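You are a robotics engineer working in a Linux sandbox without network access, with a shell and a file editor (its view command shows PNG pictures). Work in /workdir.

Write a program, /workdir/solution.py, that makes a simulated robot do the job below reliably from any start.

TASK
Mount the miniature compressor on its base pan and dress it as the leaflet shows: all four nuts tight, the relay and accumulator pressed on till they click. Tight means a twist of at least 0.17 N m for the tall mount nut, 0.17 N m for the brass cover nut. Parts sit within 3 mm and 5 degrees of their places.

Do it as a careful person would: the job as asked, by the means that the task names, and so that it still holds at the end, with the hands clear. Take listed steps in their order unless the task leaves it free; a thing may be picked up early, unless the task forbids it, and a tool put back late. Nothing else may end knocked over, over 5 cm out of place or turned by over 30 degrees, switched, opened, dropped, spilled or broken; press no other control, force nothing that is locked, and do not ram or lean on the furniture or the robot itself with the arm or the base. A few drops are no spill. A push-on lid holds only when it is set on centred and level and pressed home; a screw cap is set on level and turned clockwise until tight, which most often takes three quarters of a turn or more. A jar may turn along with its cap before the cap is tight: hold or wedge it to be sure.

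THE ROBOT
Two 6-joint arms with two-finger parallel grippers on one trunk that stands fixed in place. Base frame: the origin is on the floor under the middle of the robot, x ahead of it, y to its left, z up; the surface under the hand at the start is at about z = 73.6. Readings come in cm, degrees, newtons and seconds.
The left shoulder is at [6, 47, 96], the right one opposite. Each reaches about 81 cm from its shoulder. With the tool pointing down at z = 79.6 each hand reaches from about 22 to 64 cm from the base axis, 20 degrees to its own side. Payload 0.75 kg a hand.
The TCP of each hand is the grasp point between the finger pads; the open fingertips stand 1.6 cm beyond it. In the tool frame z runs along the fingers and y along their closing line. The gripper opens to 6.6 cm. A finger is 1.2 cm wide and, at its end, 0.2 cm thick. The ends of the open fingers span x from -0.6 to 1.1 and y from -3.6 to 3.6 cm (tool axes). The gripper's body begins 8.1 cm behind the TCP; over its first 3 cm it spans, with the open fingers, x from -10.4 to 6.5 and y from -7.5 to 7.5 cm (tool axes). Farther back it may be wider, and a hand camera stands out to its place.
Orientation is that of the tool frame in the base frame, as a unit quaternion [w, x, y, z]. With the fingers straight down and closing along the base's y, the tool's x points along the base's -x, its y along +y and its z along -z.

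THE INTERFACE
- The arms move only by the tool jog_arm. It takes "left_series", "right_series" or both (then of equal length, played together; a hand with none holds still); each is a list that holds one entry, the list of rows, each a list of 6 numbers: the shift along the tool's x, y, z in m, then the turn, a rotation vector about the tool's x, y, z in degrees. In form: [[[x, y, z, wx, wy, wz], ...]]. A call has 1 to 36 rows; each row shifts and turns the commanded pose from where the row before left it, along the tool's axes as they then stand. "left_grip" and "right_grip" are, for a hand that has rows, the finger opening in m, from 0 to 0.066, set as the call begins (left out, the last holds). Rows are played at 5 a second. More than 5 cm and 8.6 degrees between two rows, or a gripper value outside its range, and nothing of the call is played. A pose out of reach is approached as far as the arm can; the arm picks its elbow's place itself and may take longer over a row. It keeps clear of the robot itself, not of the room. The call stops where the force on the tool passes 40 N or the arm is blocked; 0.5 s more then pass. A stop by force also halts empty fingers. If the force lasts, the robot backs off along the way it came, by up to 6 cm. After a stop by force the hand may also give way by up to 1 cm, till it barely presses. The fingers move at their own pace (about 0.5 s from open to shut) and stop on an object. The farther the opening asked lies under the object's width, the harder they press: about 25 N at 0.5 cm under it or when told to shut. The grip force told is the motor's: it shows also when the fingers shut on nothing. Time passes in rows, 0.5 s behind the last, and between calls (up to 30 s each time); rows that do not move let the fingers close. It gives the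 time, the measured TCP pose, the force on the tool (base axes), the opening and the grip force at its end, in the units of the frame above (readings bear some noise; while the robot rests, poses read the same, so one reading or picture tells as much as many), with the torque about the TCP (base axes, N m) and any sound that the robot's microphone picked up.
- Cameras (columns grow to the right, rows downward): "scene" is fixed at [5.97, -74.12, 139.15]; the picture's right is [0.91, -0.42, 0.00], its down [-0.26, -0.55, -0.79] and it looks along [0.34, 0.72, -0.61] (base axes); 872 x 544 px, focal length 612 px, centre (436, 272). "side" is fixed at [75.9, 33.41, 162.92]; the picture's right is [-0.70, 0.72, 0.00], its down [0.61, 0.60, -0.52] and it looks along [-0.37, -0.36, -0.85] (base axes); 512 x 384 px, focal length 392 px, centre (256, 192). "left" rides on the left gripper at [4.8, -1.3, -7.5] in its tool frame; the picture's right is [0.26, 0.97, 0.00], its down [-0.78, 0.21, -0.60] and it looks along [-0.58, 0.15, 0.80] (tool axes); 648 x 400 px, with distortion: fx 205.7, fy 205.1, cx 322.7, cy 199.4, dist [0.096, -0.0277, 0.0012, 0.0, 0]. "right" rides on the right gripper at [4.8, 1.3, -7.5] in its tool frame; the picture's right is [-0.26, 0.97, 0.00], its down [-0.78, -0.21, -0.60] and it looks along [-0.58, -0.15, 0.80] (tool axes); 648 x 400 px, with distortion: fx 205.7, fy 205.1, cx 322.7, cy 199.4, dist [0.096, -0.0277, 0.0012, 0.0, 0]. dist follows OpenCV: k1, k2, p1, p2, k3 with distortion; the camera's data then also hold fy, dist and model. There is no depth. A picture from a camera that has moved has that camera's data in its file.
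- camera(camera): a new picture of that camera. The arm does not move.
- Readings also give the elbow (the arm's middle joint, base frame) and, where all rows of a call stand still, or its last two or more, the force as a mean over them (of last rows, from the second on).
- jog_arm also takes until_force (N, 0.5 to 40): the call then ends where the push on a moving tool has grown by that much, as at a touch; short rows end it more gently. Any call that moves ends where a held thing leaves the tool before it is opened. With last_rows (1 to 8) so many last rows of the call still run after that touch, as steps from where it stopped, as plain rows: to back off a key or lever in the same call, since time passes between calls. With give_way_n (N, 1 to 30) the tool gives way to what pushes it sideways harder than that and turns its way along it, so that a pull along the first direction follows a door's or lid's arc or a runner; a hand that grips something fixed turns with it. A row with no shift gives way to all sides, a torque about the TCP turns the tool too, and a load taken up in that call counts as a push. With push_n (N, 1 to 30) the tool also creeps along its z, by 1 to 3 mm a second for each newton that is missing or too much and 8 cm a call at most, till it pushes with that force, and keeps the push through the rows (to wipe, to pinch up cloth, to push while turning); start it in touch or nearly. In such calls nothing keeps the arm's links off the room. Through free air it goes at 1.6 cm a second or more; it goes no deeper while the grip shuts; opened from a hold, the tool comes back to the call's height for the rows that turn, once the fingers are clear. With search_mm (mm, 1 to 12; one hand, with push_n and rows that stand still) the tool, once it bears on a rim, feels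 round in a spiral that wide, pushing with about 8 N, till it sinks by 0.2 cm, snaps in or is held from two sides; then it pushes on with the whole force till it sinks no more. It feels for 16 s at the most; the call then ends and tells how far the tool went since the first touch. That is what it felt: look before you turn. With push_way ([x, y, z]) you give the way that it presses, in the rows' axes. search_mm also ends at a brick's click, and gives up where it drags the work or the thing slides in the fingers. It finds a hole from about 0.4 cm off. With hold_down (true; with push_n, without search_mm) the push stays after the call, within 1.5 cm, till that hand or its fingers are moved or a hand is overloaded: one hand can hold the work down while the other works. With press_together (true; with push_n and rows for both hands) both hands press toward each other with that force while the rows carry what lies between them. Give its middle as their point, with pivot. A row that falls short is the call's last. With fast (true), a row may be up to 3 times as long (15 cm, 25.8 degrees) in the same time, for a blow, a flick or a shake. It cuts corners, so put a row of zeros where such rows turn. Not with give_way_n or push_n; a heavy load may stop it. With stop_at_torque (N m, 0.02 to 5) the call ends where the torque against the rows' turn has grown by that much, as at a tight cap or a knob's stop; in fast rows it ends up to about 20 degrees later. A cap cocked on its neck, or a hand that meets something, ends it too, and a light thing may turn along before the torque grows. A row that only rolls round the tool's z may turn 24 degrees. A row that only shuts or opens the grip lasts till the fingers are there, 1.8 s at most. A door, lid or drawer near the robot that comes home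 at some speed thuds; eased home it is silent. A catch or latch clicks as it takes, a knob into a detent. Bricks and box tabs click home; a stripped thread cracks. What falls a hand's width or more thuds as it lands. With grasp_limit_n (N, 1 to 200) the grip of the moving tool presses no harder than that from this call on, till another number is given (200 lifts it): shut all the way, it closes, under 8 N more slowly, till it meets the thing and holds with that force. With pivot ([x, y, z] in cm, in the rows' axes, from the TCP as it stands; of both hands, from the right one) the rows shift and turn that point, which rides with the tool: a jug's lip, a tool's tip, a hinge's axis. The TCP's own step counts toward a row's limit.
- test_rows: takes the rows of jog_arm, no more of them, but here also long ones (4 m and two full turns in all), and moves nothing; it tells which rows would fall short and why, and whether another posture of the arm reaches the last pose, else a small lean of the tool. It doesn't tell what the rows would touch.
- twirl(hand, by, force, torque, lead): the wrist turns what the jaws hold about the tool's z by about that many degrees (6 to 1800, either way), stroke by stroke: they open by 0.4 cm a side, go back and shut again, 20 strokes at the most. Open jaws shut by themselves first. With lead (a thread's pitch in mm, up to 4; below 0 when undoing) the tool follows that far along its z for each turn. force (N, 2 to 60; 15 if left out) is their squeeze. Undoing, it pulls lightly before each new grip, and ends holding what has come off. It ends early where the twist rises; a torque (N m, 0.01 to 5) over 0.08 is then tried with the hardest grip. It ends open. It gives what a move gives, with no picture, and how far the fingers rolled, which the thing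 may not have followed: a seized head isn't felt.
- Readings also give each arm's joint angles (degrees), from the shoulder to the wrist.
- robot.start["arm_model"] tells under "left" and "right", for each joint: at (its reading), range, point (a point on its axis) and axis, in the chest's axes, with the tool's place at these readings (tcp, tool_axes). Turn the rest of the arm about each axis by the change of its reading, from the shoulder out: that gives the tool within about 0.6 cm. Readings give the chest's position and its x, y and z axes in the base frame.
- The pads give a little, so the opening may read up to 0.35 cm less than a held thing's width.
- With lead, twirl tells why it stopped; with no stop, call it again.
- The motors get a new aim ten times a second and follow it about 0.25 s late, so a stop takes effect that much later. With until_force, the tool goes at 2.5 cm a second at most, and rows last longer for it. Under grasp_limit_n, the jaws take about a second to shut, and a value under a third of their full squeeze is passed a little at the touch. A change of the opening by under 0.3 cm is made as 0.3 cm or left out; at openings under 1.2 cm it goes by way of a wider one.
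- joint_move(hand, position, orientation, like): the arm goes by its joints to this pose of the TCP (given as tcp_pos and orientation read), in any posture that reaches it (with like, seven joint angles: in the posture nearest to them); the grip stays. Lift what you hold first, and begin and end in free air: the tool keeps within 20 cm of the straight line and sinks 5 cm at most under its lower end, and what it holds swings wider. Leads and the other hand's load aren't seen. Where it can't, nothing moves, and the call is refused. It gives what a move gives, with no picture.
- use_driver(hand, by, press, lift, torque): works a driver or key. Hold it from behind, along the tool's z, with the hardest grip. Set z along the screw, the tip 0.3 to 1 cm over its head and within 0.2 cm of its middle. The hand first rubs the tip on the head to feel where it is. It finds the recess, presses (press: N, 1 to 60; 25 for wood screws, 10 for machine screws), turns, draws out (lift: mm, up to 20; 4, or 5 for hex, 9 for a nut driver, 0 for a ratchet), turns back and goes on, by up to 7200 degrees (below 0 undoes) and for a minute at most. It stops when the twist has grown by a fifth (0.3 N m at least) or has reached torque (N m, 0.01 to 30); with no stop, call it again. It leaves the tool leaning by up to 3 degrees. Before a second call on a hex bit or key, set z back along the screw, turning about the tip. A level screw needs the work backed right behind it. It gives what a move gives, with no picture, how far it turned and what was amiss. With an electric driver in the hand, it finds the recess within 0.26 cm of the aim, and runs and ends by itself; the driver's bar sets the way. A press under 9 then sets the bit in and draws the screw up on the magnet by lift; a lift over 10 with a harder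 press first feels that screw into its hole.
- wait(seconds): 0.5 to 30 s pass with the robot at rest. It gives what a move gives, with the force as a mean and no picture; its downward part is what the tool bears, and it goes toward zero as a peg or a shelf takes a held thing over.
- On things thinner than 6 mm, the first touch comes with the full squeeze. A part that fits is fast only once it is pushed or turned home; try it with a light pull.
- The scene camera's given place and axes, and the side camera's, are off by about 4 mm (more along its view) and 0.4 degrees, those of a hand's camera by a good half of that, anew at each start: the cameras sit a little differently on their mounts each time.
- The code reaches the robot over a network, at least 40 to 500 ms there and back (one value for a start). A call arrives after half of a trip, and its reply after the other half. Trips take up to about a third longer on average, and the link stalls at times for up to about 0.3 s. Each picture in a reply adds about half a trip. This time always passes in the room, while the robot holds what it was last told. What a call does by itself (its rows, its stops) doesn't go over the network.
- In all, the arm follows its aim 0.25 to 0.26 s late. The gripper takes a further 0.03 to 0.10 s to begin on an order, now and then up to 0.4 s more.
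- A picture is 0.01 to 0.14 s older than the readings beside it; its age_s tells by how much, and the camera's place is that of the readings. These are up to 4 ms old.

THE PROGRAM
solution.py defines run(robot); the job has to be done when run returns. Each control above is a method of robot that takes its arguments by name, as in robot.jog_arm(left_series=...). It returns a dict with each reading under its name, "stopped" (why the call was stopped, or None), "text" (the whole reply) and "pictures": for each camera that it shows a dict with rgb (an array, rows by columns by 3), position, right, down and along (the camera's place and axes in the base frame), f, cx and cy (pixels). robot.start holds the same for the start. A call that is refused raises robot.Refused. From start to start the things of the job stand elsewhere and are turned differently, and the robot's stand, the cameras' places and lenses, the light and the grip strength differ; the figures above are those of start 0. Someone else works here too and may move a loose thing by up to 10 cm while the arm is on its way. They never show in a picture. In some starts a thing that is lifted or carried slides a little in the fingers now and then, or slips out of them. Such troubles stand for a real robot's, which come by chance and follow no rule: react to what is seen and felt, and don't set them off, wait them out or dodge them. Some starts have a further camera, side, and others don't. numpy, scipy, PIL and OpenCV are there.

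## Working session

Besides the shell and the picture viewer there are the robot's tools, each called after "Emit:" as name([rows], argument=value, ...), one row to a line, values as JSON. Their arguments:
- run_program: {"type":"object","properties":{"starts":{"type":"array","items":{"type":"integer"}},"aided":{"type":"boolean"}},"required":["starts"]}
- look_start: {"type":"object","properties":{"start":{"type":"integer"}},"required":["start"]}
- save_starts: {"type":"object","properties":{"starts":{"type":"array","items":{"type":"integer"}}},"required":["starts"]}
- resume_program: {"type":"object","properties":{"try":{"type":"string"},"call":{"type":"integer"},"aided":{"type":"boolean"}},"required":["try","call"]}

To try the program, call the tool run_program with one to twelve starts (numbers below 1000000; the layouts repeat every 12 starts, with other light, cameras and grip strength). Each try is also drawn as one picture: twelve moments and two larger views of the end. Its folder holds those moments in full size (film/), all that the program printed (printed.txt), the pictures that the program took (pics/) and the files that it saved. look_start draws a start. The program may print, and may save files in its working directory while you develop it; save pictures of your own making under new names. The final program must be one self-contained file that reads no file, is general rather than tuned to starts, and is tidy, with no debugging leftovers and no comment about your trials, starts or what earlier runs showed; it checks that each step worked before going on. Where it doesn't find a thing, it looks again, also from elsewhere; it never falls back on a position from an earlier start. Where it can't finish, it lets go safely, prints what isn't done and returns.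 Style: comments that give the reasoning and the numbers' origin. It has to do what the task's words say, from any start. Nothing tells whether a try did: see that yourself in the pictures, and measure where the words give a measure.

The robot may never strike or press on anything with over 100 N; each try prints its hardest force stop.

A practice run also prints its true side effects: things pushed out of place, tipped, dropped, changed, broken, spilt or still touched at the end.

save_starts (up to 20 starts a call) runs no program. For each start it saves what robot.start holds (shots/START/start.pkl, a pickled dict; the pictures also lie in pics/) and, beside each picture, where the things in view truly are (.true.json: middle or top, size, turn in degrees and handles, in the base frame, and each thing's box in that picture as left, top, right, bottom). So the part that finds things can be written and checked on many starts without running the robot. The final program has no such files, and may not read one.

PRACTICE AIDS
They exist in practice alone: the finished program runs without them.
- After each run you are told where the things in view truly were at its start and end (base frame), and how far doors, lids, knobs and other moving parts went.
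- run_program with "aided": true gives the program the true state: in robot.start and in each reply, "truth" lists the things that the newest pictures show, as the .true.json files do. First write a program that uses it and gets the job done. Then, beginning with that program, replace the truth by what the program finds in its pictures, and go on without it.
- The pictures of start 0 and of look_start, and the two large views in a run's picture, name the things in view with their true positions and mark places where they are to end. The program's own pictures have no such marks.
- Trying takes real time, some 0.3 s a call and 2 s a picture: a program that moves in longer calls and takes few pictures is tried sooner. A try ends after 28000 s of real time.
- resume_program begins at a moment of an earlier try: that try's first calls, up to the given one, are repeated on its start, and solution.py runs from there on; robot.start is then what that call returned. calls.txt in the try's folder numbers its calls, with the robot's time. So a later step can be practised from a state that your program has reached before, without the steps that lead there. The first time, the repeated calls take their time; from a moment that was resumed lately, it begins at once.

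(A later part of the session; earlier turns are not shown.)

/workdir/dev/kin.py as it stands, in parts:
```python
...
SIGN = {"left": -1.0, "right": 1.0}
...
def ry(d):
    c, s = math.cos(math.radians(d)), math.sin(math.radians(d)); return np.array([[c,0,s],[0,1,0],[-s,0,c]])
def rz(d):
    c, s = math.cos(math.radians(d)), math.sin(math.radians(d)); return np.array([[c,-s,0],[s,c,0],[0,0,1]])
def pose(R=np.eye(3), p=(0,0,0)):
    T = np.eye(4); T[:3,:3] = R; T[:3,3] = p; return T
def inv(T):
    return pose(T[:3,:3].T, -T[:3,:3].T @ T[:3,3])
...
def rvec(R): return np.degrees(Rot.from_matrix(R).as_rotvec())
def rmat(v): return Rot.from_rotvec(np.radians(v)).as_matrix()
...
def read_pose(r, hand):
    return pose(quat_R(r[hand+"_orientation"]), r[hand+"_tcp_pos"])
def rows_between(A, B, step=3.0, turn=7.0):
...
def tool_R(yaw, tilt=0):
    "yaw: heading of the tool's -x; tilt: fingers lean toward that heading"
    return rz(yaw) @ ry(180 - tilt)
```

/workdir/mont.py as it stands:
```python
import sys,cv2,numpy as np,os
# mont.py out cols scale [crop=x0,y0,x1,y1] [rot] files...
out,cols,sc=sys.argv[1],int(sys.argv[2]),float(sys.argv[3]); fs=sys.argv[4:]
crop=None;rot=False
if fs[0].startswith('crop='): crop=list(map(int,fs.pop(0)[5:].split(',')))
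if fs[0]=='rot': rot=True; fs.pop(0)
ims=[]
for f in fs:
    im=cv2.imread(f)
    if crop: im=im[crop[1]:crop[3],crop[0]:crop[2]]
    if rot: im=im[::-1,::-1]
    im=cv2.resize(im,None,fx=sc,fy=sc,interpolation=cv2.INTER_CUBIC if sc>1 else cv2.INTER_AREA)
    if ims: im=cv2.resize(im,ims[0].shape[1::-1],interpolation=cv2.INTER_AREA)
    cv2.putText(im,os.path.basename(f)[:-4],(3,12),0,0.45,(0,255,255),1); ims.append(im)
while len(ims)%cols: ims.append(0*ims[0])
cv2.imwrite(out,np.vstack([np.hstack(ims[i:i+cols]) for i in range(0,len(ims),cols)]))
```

View /workdir/v/a.png

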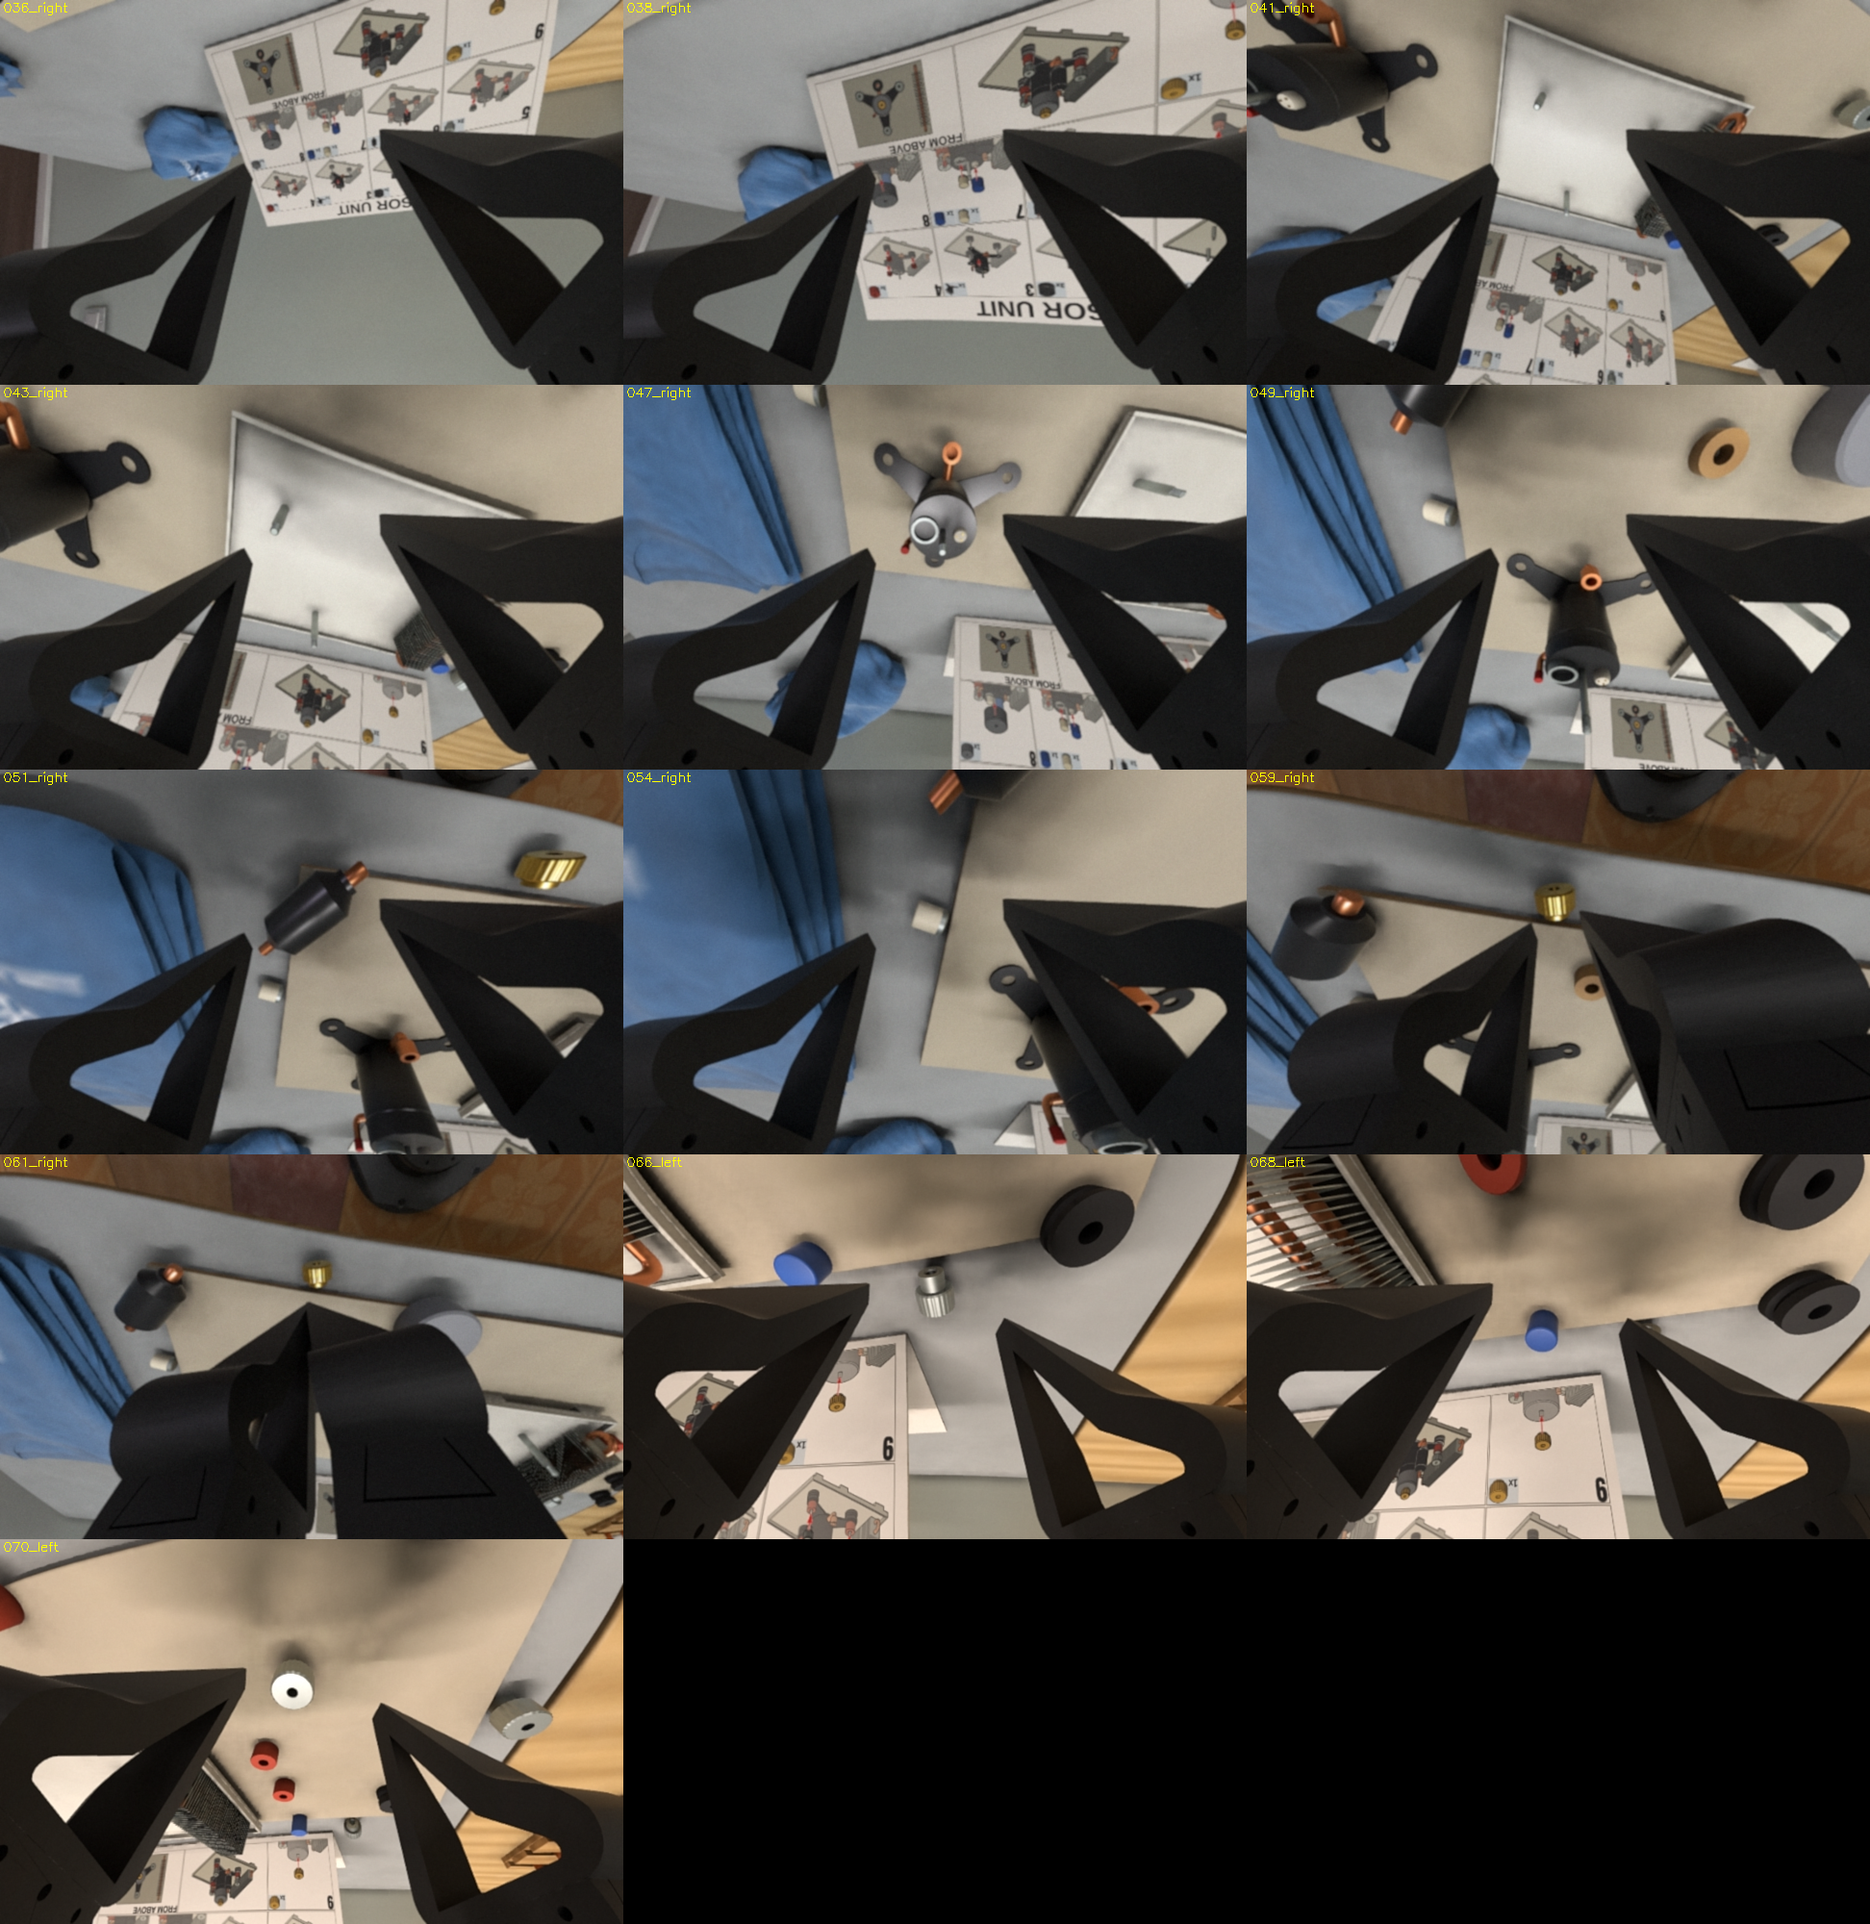

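```bash
cd /workdir/dev; cat >> kin.py <<'E'
LIM = np.array([[-175,175],[-104,70],[0,0],[14,178],[-175,175],[-105,126],[-175,175]],float)
def wrap(a): return (a+180)%360-180
def ik(hand, T, flip=False):
    s = SIGN[hand]
    w = T[:3,3] - 19.97*T[:3,2] - np.array([6,-47*s,96.])
    a1 = math.degrees(math.atan2(w[1], w[0]))
    r = math.hypot(w[0], w[1]); d = math.hypot(r, w[2]); L1 = math.hypot(5.955,30); L2 = 30
    off = math.degrees(math.atan2(5.955,30))
    c = (d*d-L1*L1-L2*L2)/(2*L1*L2)
    if abs(c) > 1: return None
    e = math.acos(c)
    q2 = math.degrees(math.atan2(r, w[2]) - math.atan2(L2*math.sin(e), L1+L2*c)) - off
    q4 = math.degrees(e) + off
    M = (rz(a1) @ ry(q2+q4)).T @ T[:3,:3]
    b = math.degrees(math.acos(np.clip(M[2,2],-1,1)))
    a = math.degrees(math.atan2(M[1,2], M[0,2])); g = math.degrees(math.atan2(M[2,1], -M[2,0]))
    if flip: a, b, g = wrap(a+180), -b, wrap(g+180)
    q = np.array([s*a1, q2, 0, q4, s*a, b, s*g])
    return q if np.all(q >= LIM[:,0]) and np.all(q <= LIM[:,1]) else None
import pickle, time
class Rig:
    def __init__(s, robot):
        s.robot = robot; s.r = robot.start; s.cmd = {h: read_pose(s.r,h) for h in SIGN}; s.shots=[]
    def meas(s,h): return read_pose(s.r,h)
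    def go(s, h, T, step=3.0, quiet=False, **kw):
        rows = rows_between(s.cmd[h], T, step)
        while rows:
            s.r = r = s.robot.jog_arm(**{h+"_series":[rows[:36]]}, **kw); rows = rows[36:]
        s.cmd[h] = T
        M = read_pose(r,h)
        if not quiet or r['stopped']: print(h, M[:3,3].round(2), 'err', (M[:3,3]-T[:3,3]).round(2), rvec(M[:3,:3]@T[:3,:3].T).round(2), r['stopped'], r[h+'_force'], r[h+'_gripper_width'], r['clock'])
        return r
    def pic(s, c):
        r = s.robot.camera(camera=c); p = dict(r['pictures'][c]); p['rgb'] = cv2.imencode('.png',p['rgb'])[1]
        s.shots.append(dict(cam=c, pic=p, truth=r.get('truth'), cmd=dict(s.cmd), r={k:v for k,v in s.r.items() if k not in('pictures','truth')}))
        return r
    def save(s): pickle.dump(s.shots, open('shots.pkl','wb'))
E
cat > e2.py <<'E'
def run(robot):
    g = Rig(robot)
    for c in ('scene','side','left','right'): g.pic(c)
    rng = np.random.default_rng(1)
    for h in ("right","left"):
        o = "left" if h=="right" else "right"; s=SIGN[h]
        g.go(o, pose(tool_R(-20*s), [25,40*s,108]))
        n=0
        while n<45:
            p = np.array([rng.uniform(26,52), -s*rng.uniform(-6,30), rng.uniform(90,102)])
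            R = rmat([*rng.uniform(-25,25,2),0]) @ tool_R(s*40+rng.uniform(-110,110))
            T = pose(R,p)
            D = inv(g.cmd[h])@T
            qs = [ik(h, g.cmd[h]@pose(rmat(rvec(D[:3,:3])*t), D[:3,3]*t)) for t in np.linspace(0,1,15)]
            if any(q is None for q in qs) or np.abs(np.diff(qs,axis=0)).max()>25: continue
            g.go(h,T,quiet=True); g.go(h,T,quiet=True); g.pic(h); n+=1
    g.go("left", pose(tool_R(-20), [25,40,108]))
    h="right"
    g.go(h, pose(tool_R(0), [43,-4,92]), right_grip=0.0)
    g.go(h, pose(tool_R(0), [42.5,-4,80]))
    g.go(h, pose(tool_R(0), [42.5,-4,76.2]),step=0.3)
    g.pic(h); g.pic('scene')
    for x in (41.5,40.5,39.5,38.5,37.5):
        g.go(h, pose(tool_R(0), [x,-4,76.2]),step=0.3)
        print([t for t in g.pic(h)['truth'] if 'pan' in t['name'] or 'board' in t['name']])
    g.pic('scene')
    g.go(h, pose(tool_R(0), [39,-4,86]))
    g.save()
E
cat kin.py e2.py > ../solution.py
```

```text
(no output)
```

Emit:
run_program(starts=[0,12], aided=true)

```text
start 0: the program ran to its end; ended at 366 s after 294 calls; force stops 0; side effects: none; picture: runs/003_start0/film.png
truly, at the start (base frame, cm): miniature compressor middle [51.1, -28.5, 80.3], turned -88.0 degrees; black rubber mount middle [30.2, 25.6, 75.4], turned -34.0 degrees; red rubber bush middle [43.9, 14.4, 75.3], turned 11.0 degrees; black rubber mount middle [58.2, 29.5, 75.4], turned -3.0 degrees; red rubber bush middle [49.7, 14.7, 75.3], turned 34.0 degrees; black rubber mount middle [52.3, 26.2, 75.4], turned -98.0 degrees; red rubber bush middle [30.9, 3.9, 75.3], turned -71.0 degrees; overload protector middle [42.5, -41.7, 74.4], turned -10.0 degrees; round terminal cover middle [32.5, -15.8, 76.0], turned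 -72.0 degrees; tall mount nut middle [36.7, 18.6, 75.8], turned -179.0 degrees; tall mount nut middle [41.9, 33.1, 74.9], turned 16.0 degrees; tall mount nut middle [60.7, 22.0, 74.8], turned -89.0 degrees; suction accumulator middle [34.0, -39.7, 76.1], turned 59.0 degrees; blue start relay middle [58.1, 14.9, 75.5], turned -127.0 degrees; brass cover nut middle [29.5, -26.8, 74.7], turned 106.0 degrees; beige kit board middle [45.0, -4.2, 74.7], turned -88.0 degrees
truly, at the end (base frame, cm): miniature compressor middle [51.0, -28.6, 80.3], turned -88.0 degrees; black rubber mount middle [30.1, 25.5, 75.4], turned -33.0 degrees; red rubber bush middle [43.8, 14.3, 75.3], turned 11.0 degrees; black rubber mount middle [58.1, 29.5, 75.4], turned -3.0 degrees; red rubber bush middle [49.6, 14.7, 75.3], turned 34.0 degrees; black rubber mount middle [52.3, 26.2, 75.4], turned -98.0 degrees; red rubber bush middle [30.8, 3.9, 75.3], turned -71.0 degrees; overload protector middle [42.5, -41.7, 74.4], turned -10.0 degrees; round terminal cover middle [32.4, -15.8, 76.0], turned -72.0 degrees; tall mount nut middle [36.6, 18.5, 75.8], turned -179.0 degrees; tall mount nut middle [41.9, 33.1, 74.9], turned 16.0 degrees; tall mount nut middle [60.7, 22.0, 74.8], turned -89.0 degrees; suction accumulator middle [34.1, -39.5, 76.1], turned 48.0 degrees; blue start relay middle [58.0, 14.9, 75.5], turned -127.0 degrees; brass cover nut middle [29.5, -26.8, 74.7], turned 106.0 degrees; beige kit board middle [45.0, -4.2, 74.7], turned -88.0 degrees
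left [ 25.    40.11 108.  ] err [0.   0.11 0.  ] [-0.6  -0.13 -0.04] None [2.8, -0.6, 0.6] 6.61 3.1
right [ 24.91 -39.77 107.88] err [-0.09  0.23 -0.12] [ 0.83 -0.09  0.04] None [3.0, 1.1, 2.5] 6.61 161.8
left [ 25.07  40.04 107.83] err [ 0.07  0.04 -0.17] [-1.11 -0.39 -0.04] None [2.9, -0.9, 1.8] 6.61 348.5
right [43.07 -4.31 92.1 ] err [ 0.07 -0.31  0.1 ] [ 0.34  0.34 -0.23] None [-5.1, -5.5, -1.9] 0.0 352.1
right [42.81 -3.88 80.42] err [0.31 0.12 0.42] [ 0.57  0.   -0.34] None [0.1, 0.0, 1.5] 0.0 353.7
right [42.85 -3.78 77.33] err [0.35 0.22 1.13] [ 0.69 -0.23 -0.34] None [0.6, -1.1, 15.9] 0.0 356.9
right [42.8  -3.85 77.34] err [1.3  0.15 1.14] [ 1.6  -1.15 -1.26] None [8.2, 7.0, 9.5] 0.0 358.5
[{'name': 'beige kit board', 'centre': [45.0, -4.2, 74.7], 'size': [72.0, 29.0, 2.3], 'yaw': -88.0, 'tilt': 0, 'foot_top_z': [73.6, 75.9]}]
right [42.4  -4.06 77.36] err [ 1.9  -0.06  1.16] [ 1.49 -1.37 -1.6 ] None [7.8, 5.8, 8.8] 0.0 360.0
[{'name': 'beige kit board', 'centre': [45.0, -4.2, 74.7], 'size': [72.0, 29.0, 2.3], 'yaw': -88.0, 'tilt': 0, 'foot_top_z': [73.6, 75.9]}]
right [41.63 -4.37 77.37] err [ 2.13 -0.37  1.17] [ 1.49 -1.49 -1.95] None [9.6, 5.1, 10.5] 0.0 361.5
[{'name': 'beige kit board', 'centre': [45.0, -4.2, 74.7], 'size': [72.0, 29.0, 2.3], 'yaw': -88.0, 'tilt': 0, 'foot_top_z': [73.6, 75.9]}]
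right [40.84 -4.54 77.36] err [ 2.34 -0.54  1.16] [ 1.26 -1.49 -2.06] None [9.0, 4.8, 9.2] 0.0 363.0
[{'name': 'beige kit board', 'centre': [45.0, -4.2, 74.7], 'size': [72.0, 29.0, 2.3], 'yaw': -88.0, 'tilt': 0, 'foot_top_z': [73.6, 75.9]}]
right [40.58 -4.6  77.37] err [ 3.08 -0.6   1.17] [ 1.83 -2.06 -2.98] None [14.2, 9.1, 6.6] 0.0 364.5
[{'name': 'beige kit board', 'centre': [45.0, -4.2, 74.7], 'size': [72.0, 29.0, 2.3], 'yaw': -88.0, 'tilt': 0, 'foot_top_z': [73.6, 75.9]}]
right [38.67 -4.35 84.38] err [-0.33 -0.35 -1.62] [-1.15  1.03 -0.34] None [0.6, 1.1, -2.9] 0.0 366.1

start 12: the program ran to its end; ended at 420 s after 294 calls; force stops 0; side effects: none; picture: runs/003_start12/film.png
truly, at the start (base frame, cm): miniature compressor middle [51.0, -28.6, 80.7], turned -88.0 degrees; black rubber mount middle [30.2, 25.6, 75.8], turned -34.0 degrees; red rubber bush middle [43.9, 14.4, 75.7], turned 11.0 degrees; black rubber mount middle [58.2, 29.5, 75.8], turned -3.0 degrees; red rubber bush middle [49.7, 14.7, 75.7], turned 34.0 degrees; black rubber mount middle [52.4, 26.2, 75.8], turned -98.0 degrees; red rubber bush middle [30.9, 3.9, 75.7], turned -71.0 degrees; overload protector middle [42.5, -41.7, 74.8], turned -10.0 degrees; round terminal cover middle [32.5, -15.8, 76.4], turned -72.0 degrees; tall mount nut middle [36.7, 18.5, 76.2], turned -179.0 degrees; tall mount nut middle [41.9, 33.1, 75.3], turned 16.0 degrees; tall mount nut middle [60.8, 22.0, 75.2], turned -89.0 degrees; suction accumulator middle [34.0, -39.7, 76.5], turned 59.0 degrees; blue start relay middle [58.1, 14.9, 75.9], turned -127.0 degrees; brass cover nut middle [29.5, -26.8, 75.1], turned 106.0 degrees; beige kit board middle [45.0, -4.2, 75.1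], turned -88.0 degrees
truly, at the end (base frame, cm): miniature compressor middle [51.0, -28.6, 80.7], turned -88.0 degrees; black rubber mount middle [30.1, 25.5, 75.8], turned -34.0 degrees; red rubber bush middle [43.9, 14.3, 75.7], turned 11.0 degrees; black rubber mount middle [58.1, 29.5, 75.8], turned -3.0 degrees; red rubber bush middle [49.6, 14.7, 75.7], turned 34.0 degrees; black rubber mount middle [52.3, 26.2, 75.8], turned -98.0 degrees; red rubber bush middle [30.9, 3.9, 75.7], turned -71.0 degrees; overload protector middle [42.5, -41.7, 74.8], turned -10.0 degrees; round terminal cover middle [32.4, -15.8, 76.4], turned -72.0 degrees; tall mount nut middle [36.6, 18.5, 76.2], turned -179.0 degrees; tall mount nut middle [41.9, 33.1, 75.3], turned 16.0 degrees; tall mount nut middle [60.8, 22.0, 75.2], turned -89.0 degrees; suction accumulator middle [34.1, -39.6, 76.5], turned 48.0 degrees; blue start relay middle [58.0, 14.9, 75.9], turned -127.0 degrees; brass cover nut middle [29.5, -26.8, 75.1], turned 106.0 degrees; beige kit board middle [45.0, -4.2, 75.1], turned -88.0 degrees
left [ 25.16  39.88 108.01] err [ 0.16 -0.12  0.01] [-0.6  -0.13  0.08] None [3.5, -1.2, 2.0] 6.61 4.1
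right [ 24.84 -39.84 108.02] err [-0.16  0.16  0.02] [ 0.6  -0.13 -0.42] None [2.6, 1.5, 1.5] 6.61 187.8
left [ 25.14  40.15 107.8 ] err [ 0.14  0.15 -0.2 ] [-1.17 -0.72 -0.04] None [2.9, -1.1, 0.3] 6.61 399.6
right [43.1  -4.31 92.07] err [ 0.1  -0.31  0.07] [0.   0.34 0.  ] None [-5.3, -5.7, -1.5] 0.0 403.3
right [42.83 -3.82 80.66] err [0.33 0.18 0.66] [ 0.34  0.11 -0.11] None [0.5, 0.4, 0.8] 0.0 405.0
right [42.87 -3.81 77.72] err [0.37 0.19 1.52] [ 0.57 -0.11 -0.11] None [-3.2, -4.2, 16.8] 0.0 408.4
right [42.87 -3.82 77.75] err [1.37 0.18 1.55] [ 1.6  -1.03 -0.69] None [6.6, 5.5, 13.0] 0.0 410.6
[{'name': 'beige kit board', 'centre': [45.0, -4.2, 75.1], 'size': [72.0, 29.0, 2.3], 'yaw': -88.0, 'tilt': 0, 'foot_top_z': [74.0, 76.3]}]
right [42.53 -4.02 77.75] err [ 2.03 -0.02  1.55] [ 1.6  -1.49 -1.83] None [8.9, 6.5, 11.9] 0.0 412.5
[{'name': 'beige kit board', 'centre': [45.0, -4.2, 75.1], 'size': [72.0, 29.0, 2.3], 'yaw': -88.0, 'tilt': 0, 'foot_top_z': [74.0, 76.3]}]
right [41.84 -4.28 77.74] err [ 2.34 -0.28  1.54] [ 1.49 -1.6  -2.06] None [8.6, 5.5, 9.7] 0.0 414.4
[{'name': 'beige kit board', 'centre': [45.0, -4.2, 75.1], 'size': [72.0, 29.0, 2.3], 'yaw': -88.0, 'tilt': 0, 'foot_top_z': [74.0, 76.3]}]
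right [41.12 -4.46 77.73] err [ 2.62 -0.46  1.53] [ 1.37 -1.6  -2.29] None [9.1, 5.1, 13.0] 0.0 416.3
[{'name': 'beige kit board', 'centre': [45.0, -4.2, 75.1], 'size': [72.0, 29.0, 2.3], 'yaw': -88.0, 'tilt': 0, 'foot_top_z': [74.0, 76.3]}]
right [40.59 -4.53 77.75] err [ 3.09 -0.53  1.55] [ 1.61 -1.95 -2.87] None [13.9, 7.3, 9.8] 0.0 418.1
[{'name': 'beige kit board', 'centre': [45.0, -4.2, 75.1], 'size': [72.0, 29.0, 2.3], 'yaw': -88.0, 'tilt': 0, 'foot_top_z': [74.0, 76.3]}]
right [38.91 -4.09 84.39] err [-0.09 -0.09 -1.61] [-1.49  1.15 -0.46] None [0.5, 0.4, -3.1] 0.0 420.4
```

```bash
ls /workdir/runs/*
```

```text
/workdir/runs/002_start0:
calls.txt
film
film.png
pics
printed.txt
solution.py

/workdir/runs/003_start0:
calls.txt
film
film.png
pics
printed.txt
shots.pkl
solution.py

/workdir/runs/003_start12:
calls.txt
film
film.png
pics
printed.txt
shots.pkl
solution.py
```

```bash
cd /workdir; python3 mont.py v/a.png 2 2.2 crop=320,170,660,400 $(ls runs/003_start0/pics/*scene.png | tail -2);  python3 mont.py v/b.png 3 0.8 $(ls runs/003_start0/pics/*right.png | tail -6)
```

```text
(no output)
```

View /workdir/v/a.png

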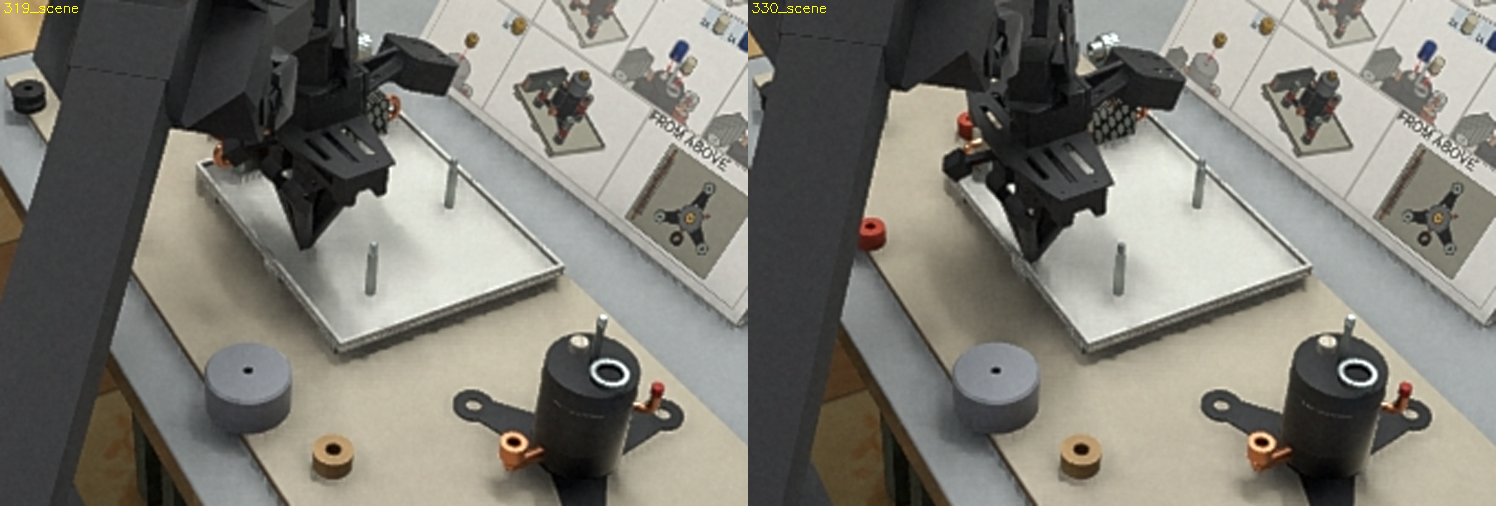

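View /workdir/v/b.png

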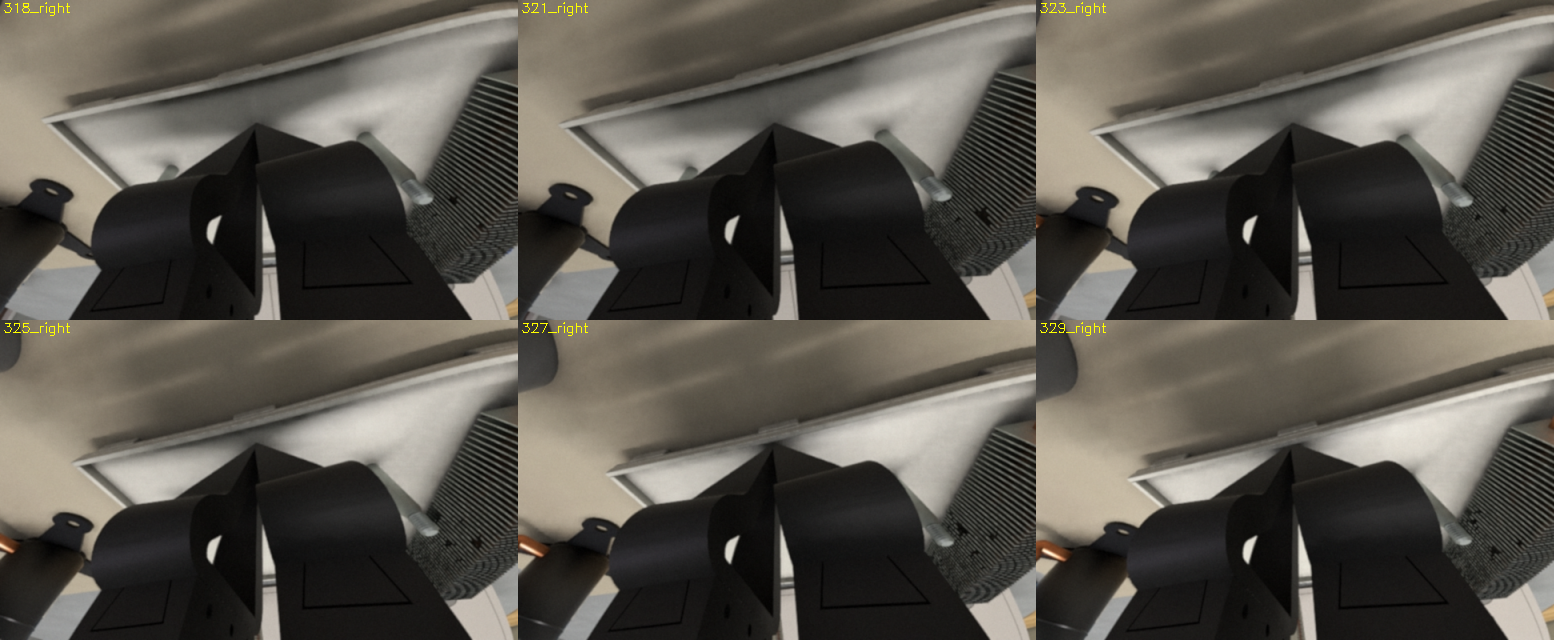

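```bash
cd /workdir/dev; cat > e3.py <<'E'
def run(robot):
    g = Rig(robot)
    g.go("left", pose(tool_R(-20), [25,40,108]))
    h="right"
    def tr(c):
        print([(t['name'],t['centre'],t['yaw'],t['tilt']) for t in g.pic(c)['truth'] if 'pan' in t['name'] or 'board' in t['name'] or 'compr' in t['name']])
    R=tool_R(90)
    g.go(h, pose(R, [39.6,-4,92]), right_grip=0.04)
    g.go(h, pose(R, [39.4,-4,80]))
    g.go(h, pose(R, [39.4,-4,76.9]),step=0.3)
    tr(h)
    g.go(h, g.cmd[h], right_grip=0.0)
    tr(h); tr('scene')
    for z in (78,79,80,81,82):
        g.go(h, pose(R, [39.4,-4,z]),step=0.3)
        tr(h)
    tr('scene')
    g.go(h, pose(R, [39.4,-4,77.3]),step=0.3)
    for x in (38,37,36,35,34):
        g.go(h, pose(R, [x,-4,77.3]),step=0.3)
        tr(h)
    tr('scene')
    g.go(h, g.meas(h), right_grip=0.04)
    g.go(h, pose(R, [36,-4,90]))
    tr('scene');tr('side')
E
cat kin.py e3.py > ../solution.py
```

```text
(no output)
```

Emit:
run_program(starts=[0], aided=true)

```text
start 0: the program ran to its end; ended at 34 s after 35 calls; force stops 0; side effects: none; picture: runs/004_start0/film.png
truly, at the start (base frame, cm): miniature compressor middle [51.1, -28.5, 80.3], turned -88.0 degrees; black rubber mount middle [30.2, 25.6, 75.4], turned -34.0 degrees; red rubber bush middle [43.9, 14.4, 75.3], turned 11.0 degrees; black rubber mount middle [58.2, 29.5, 75.4], turned -3.0 degrees; red rubber bush middle [49.7, 14.7, 75.3], turned 34.0 degrees; black rubber mount middle [52.3, 26.2, 75.4], turned -98.0 degrees; red rubber bush middle [30.9, 3.9, 75.3], turned -71.0 degrees; overload protector middle [42.5, -41.7, 74.4], turned -10.0 degrees; round terminal cover middle [32.5, -15.8, 76.0], turned -72.0 degrees; tall mount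 nut middle [36.7, 18.6, 75.8], turned -179.0 degrees; tall mount nut middle [41.9, 33.1, 74.9], turned 16.0 degrees; tall mount nut middle [60.7, 22.0, 74.8], turned -89.0 degrees; suction accumulator middle [34.0, -39.7, 76.1], turned 59.0 degrees; blue start relay middle [58.1, 14.9, 75.5], turned -127.0 degrees; brass cover nut middle [29.5, -26.8, 74.7], turned 106.0 degrees; beige kit board middle [45.0, -4.2, 74.7], turned -88.0 degrees
truly, at the end (base frame, cm): miniature compressor middle [51.0, -28.6, 80.3], turned -88.0 degrees; black rubber mount middle [30.1, 25.6, 75.4], turned -34.0 degrees; red rubber bush middle [43.9, 14.4, 75.3], turned 11.0 degrees; black rubber mount middle [58.1, 29.5, 75.4], turned -3.0 degrees; red rubber bush middle [49.7, 14.7, 75.3], turned 34.0 degrees; black rubber mount middle [52.3, 26.2, 75.4], turned -98.0 degrees; red rubber bush middle [30.9, 3.9, 75.3], turned -71.0 degrees; overload protector middle [42.5, -41.7, 74.4], turned -10.0 degrees; round terminal cover middle [32.4, -15.8, 76.0], turned -72.0 degrees; tall mount nut middle [36.6, 18.5, 75.8], turned -179.0 degrees; tall mount nut middle [41.9, 33.1, 74.9], turned 16.0 degrees; tall mount nut middle [60.7, 22.0, 74.8], turned -89.0 degrees; suction accumulator middle [34.1, -39.5, 76.1], turned 48.0 degrees; blue start relay middle [58.1, 14.9, 75.5], turned -127.0 degrees; brass cover nut middle [29.5, -26.8, 74.7], turned 106.0 degrees; base pan middle [46.9, -4.1, 77.4], turned -88.0 degrees
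.1, -28.5, 80.3], -88.0, 0), ('beige kit board', [45.0, -4.2, 74.7], -88.0, 0)]
right [39.55 -4.7  77.48] err [ 0.15 -0.7  -2.52] [-1.46  0.81 -0.49] None [8.2, 8.0, -12.6] 0.3 15.8
[('miniature compressor', [51.1, -28.5, 80.3], -88.0, 0), ('beige kit board', [45.0, -4.2, 74.7], -88.0, 0)]
right [39.31 -4.99 77.51] err [-0.09 -0.99 -3.49] [-2.27  1.46 -0.16] None [9.9, 9.9, -15.2] 0.3 17.3
[('miniature compressor', [51.1, -28.5, 80.3], -88.0, 0), ('beige kit board', [45.0, -4.2, 74.7], -88.0, 0)]
right [39.25 -5.08 77.84] err [-0.15 -1.08 -4.16] [-2.84  1.86 -0.16] None [10.1, 10.7, -15.3] 0.3 18.8
[('miniature compressor', [51.1, -28.5, 80.3], -88.0, 0), ('beige kit board', [45.0, -4.2, 74.7], -88.0, 0)]
[('miniature compressor', [51.1, -28.5, 80.3], -88.0, 0), ('beige kit board', [45.0, -4.2, 74.7], -88.0, 0)]
right [39.09 -4.55 77.31] err [-0.31 -0.55  0.01] [-1.46  0.97 -1.13] None [-11.7, -14.2, 7.7] 0.3 23.0
right [39.07 -4.58 77.32] err [ 1.07 -0.58  0.02] [-0.16  0.   -1.21] None [5.9, 2.7, 5.6] 0.3 24.5
[('miniature compressor', [51.1, -28.5, 80.3], -88.0, 0), ('beige kit board', [45.0, -4.2, 74.7], -88.0, 0)]
right [39.04 -4.6  77.35] err [ 2.04 -0.6   0.05] [ 0.57 -0.89 -1.46] None [13.5, 9.3, 0.4] 0.3 26.0
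[('miniature compressor', [51.1, -28.5, 80.3], -88.0, 0), ('beige kit board', [45.0, -4.2, 74.7], -88.0, 0)]
right [38.65 -4.8  77.34] err [ 2.65 -0.8   0.04] [ 0.81 -1.46 -1.62] None [15.9, 11.8, -0.5] 0.3 27.5
[('miniature compressor', [51.0, -28.5, 80.3], -88.0, 0), ('beige kit board', [45.0, -4.2, 74.7], -88.0, 0)]
right [38.04 -5.07 77.34] err [ 3.04 -1.07  0.04] [ 0.57 -1.38 -1.94] None [16.5, 9.4, -0.1] 0.3 29.0
[('miniature compressor', [51.0, -28.5, 80.3], -88.0, 0), ('beige kit board', [45.0, -4.2, 74.7], -88.0, 0)]
right [37.32 -5.34 77.34] err [ 3.32 -1.34  0.04] [ 0.57 -1.54 -2.43] None [17.3, 10.1, -1.1] 0.3 30.5
[('miniature compressor', [51.0, -28.6, 80.3], -88.0, 0), ('beige kit board', [45.0, -4.2, 74.7], -88.0, 0)]
[('miniature compressor', [51.0, -28.6, 80.3], -88.0, 0), ('beige kit board', [45.0, -4.2, 74.7], -88.0, 0)]
right [37.29 -5.46 77.53] err [-0.03 -0.12  0.19] [ 0.01  0.49 -0.16] None [-2.2, -4.5, 0.7] 3.99 31.8
right [36.21 -4.29 88.82] err [ 0.21 -0.29 -1.18] [-1.3   0.81 -0.65] None [0.0, 1.3, -2.4] 3.99 33.3
[('miniature compressor', [51.0, -28.6, 80.3], -88.0, 0), ('base pan', [46.9, -4.1, 77.4], -88.0, 0)]
[('miniature compressor', [51.0, -28.6, 80.3], -88.0, 0), ('base pan', [46.9, -4.1, 77.4], -88.0, 0)]
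```

```bash
cd /workdir; python3 mont.py v/a.png 2 2 crop=320,170,660,400 $(ls runs/004_start0/pics/*scene.png | tail -4)
```

```text
(no output)
```

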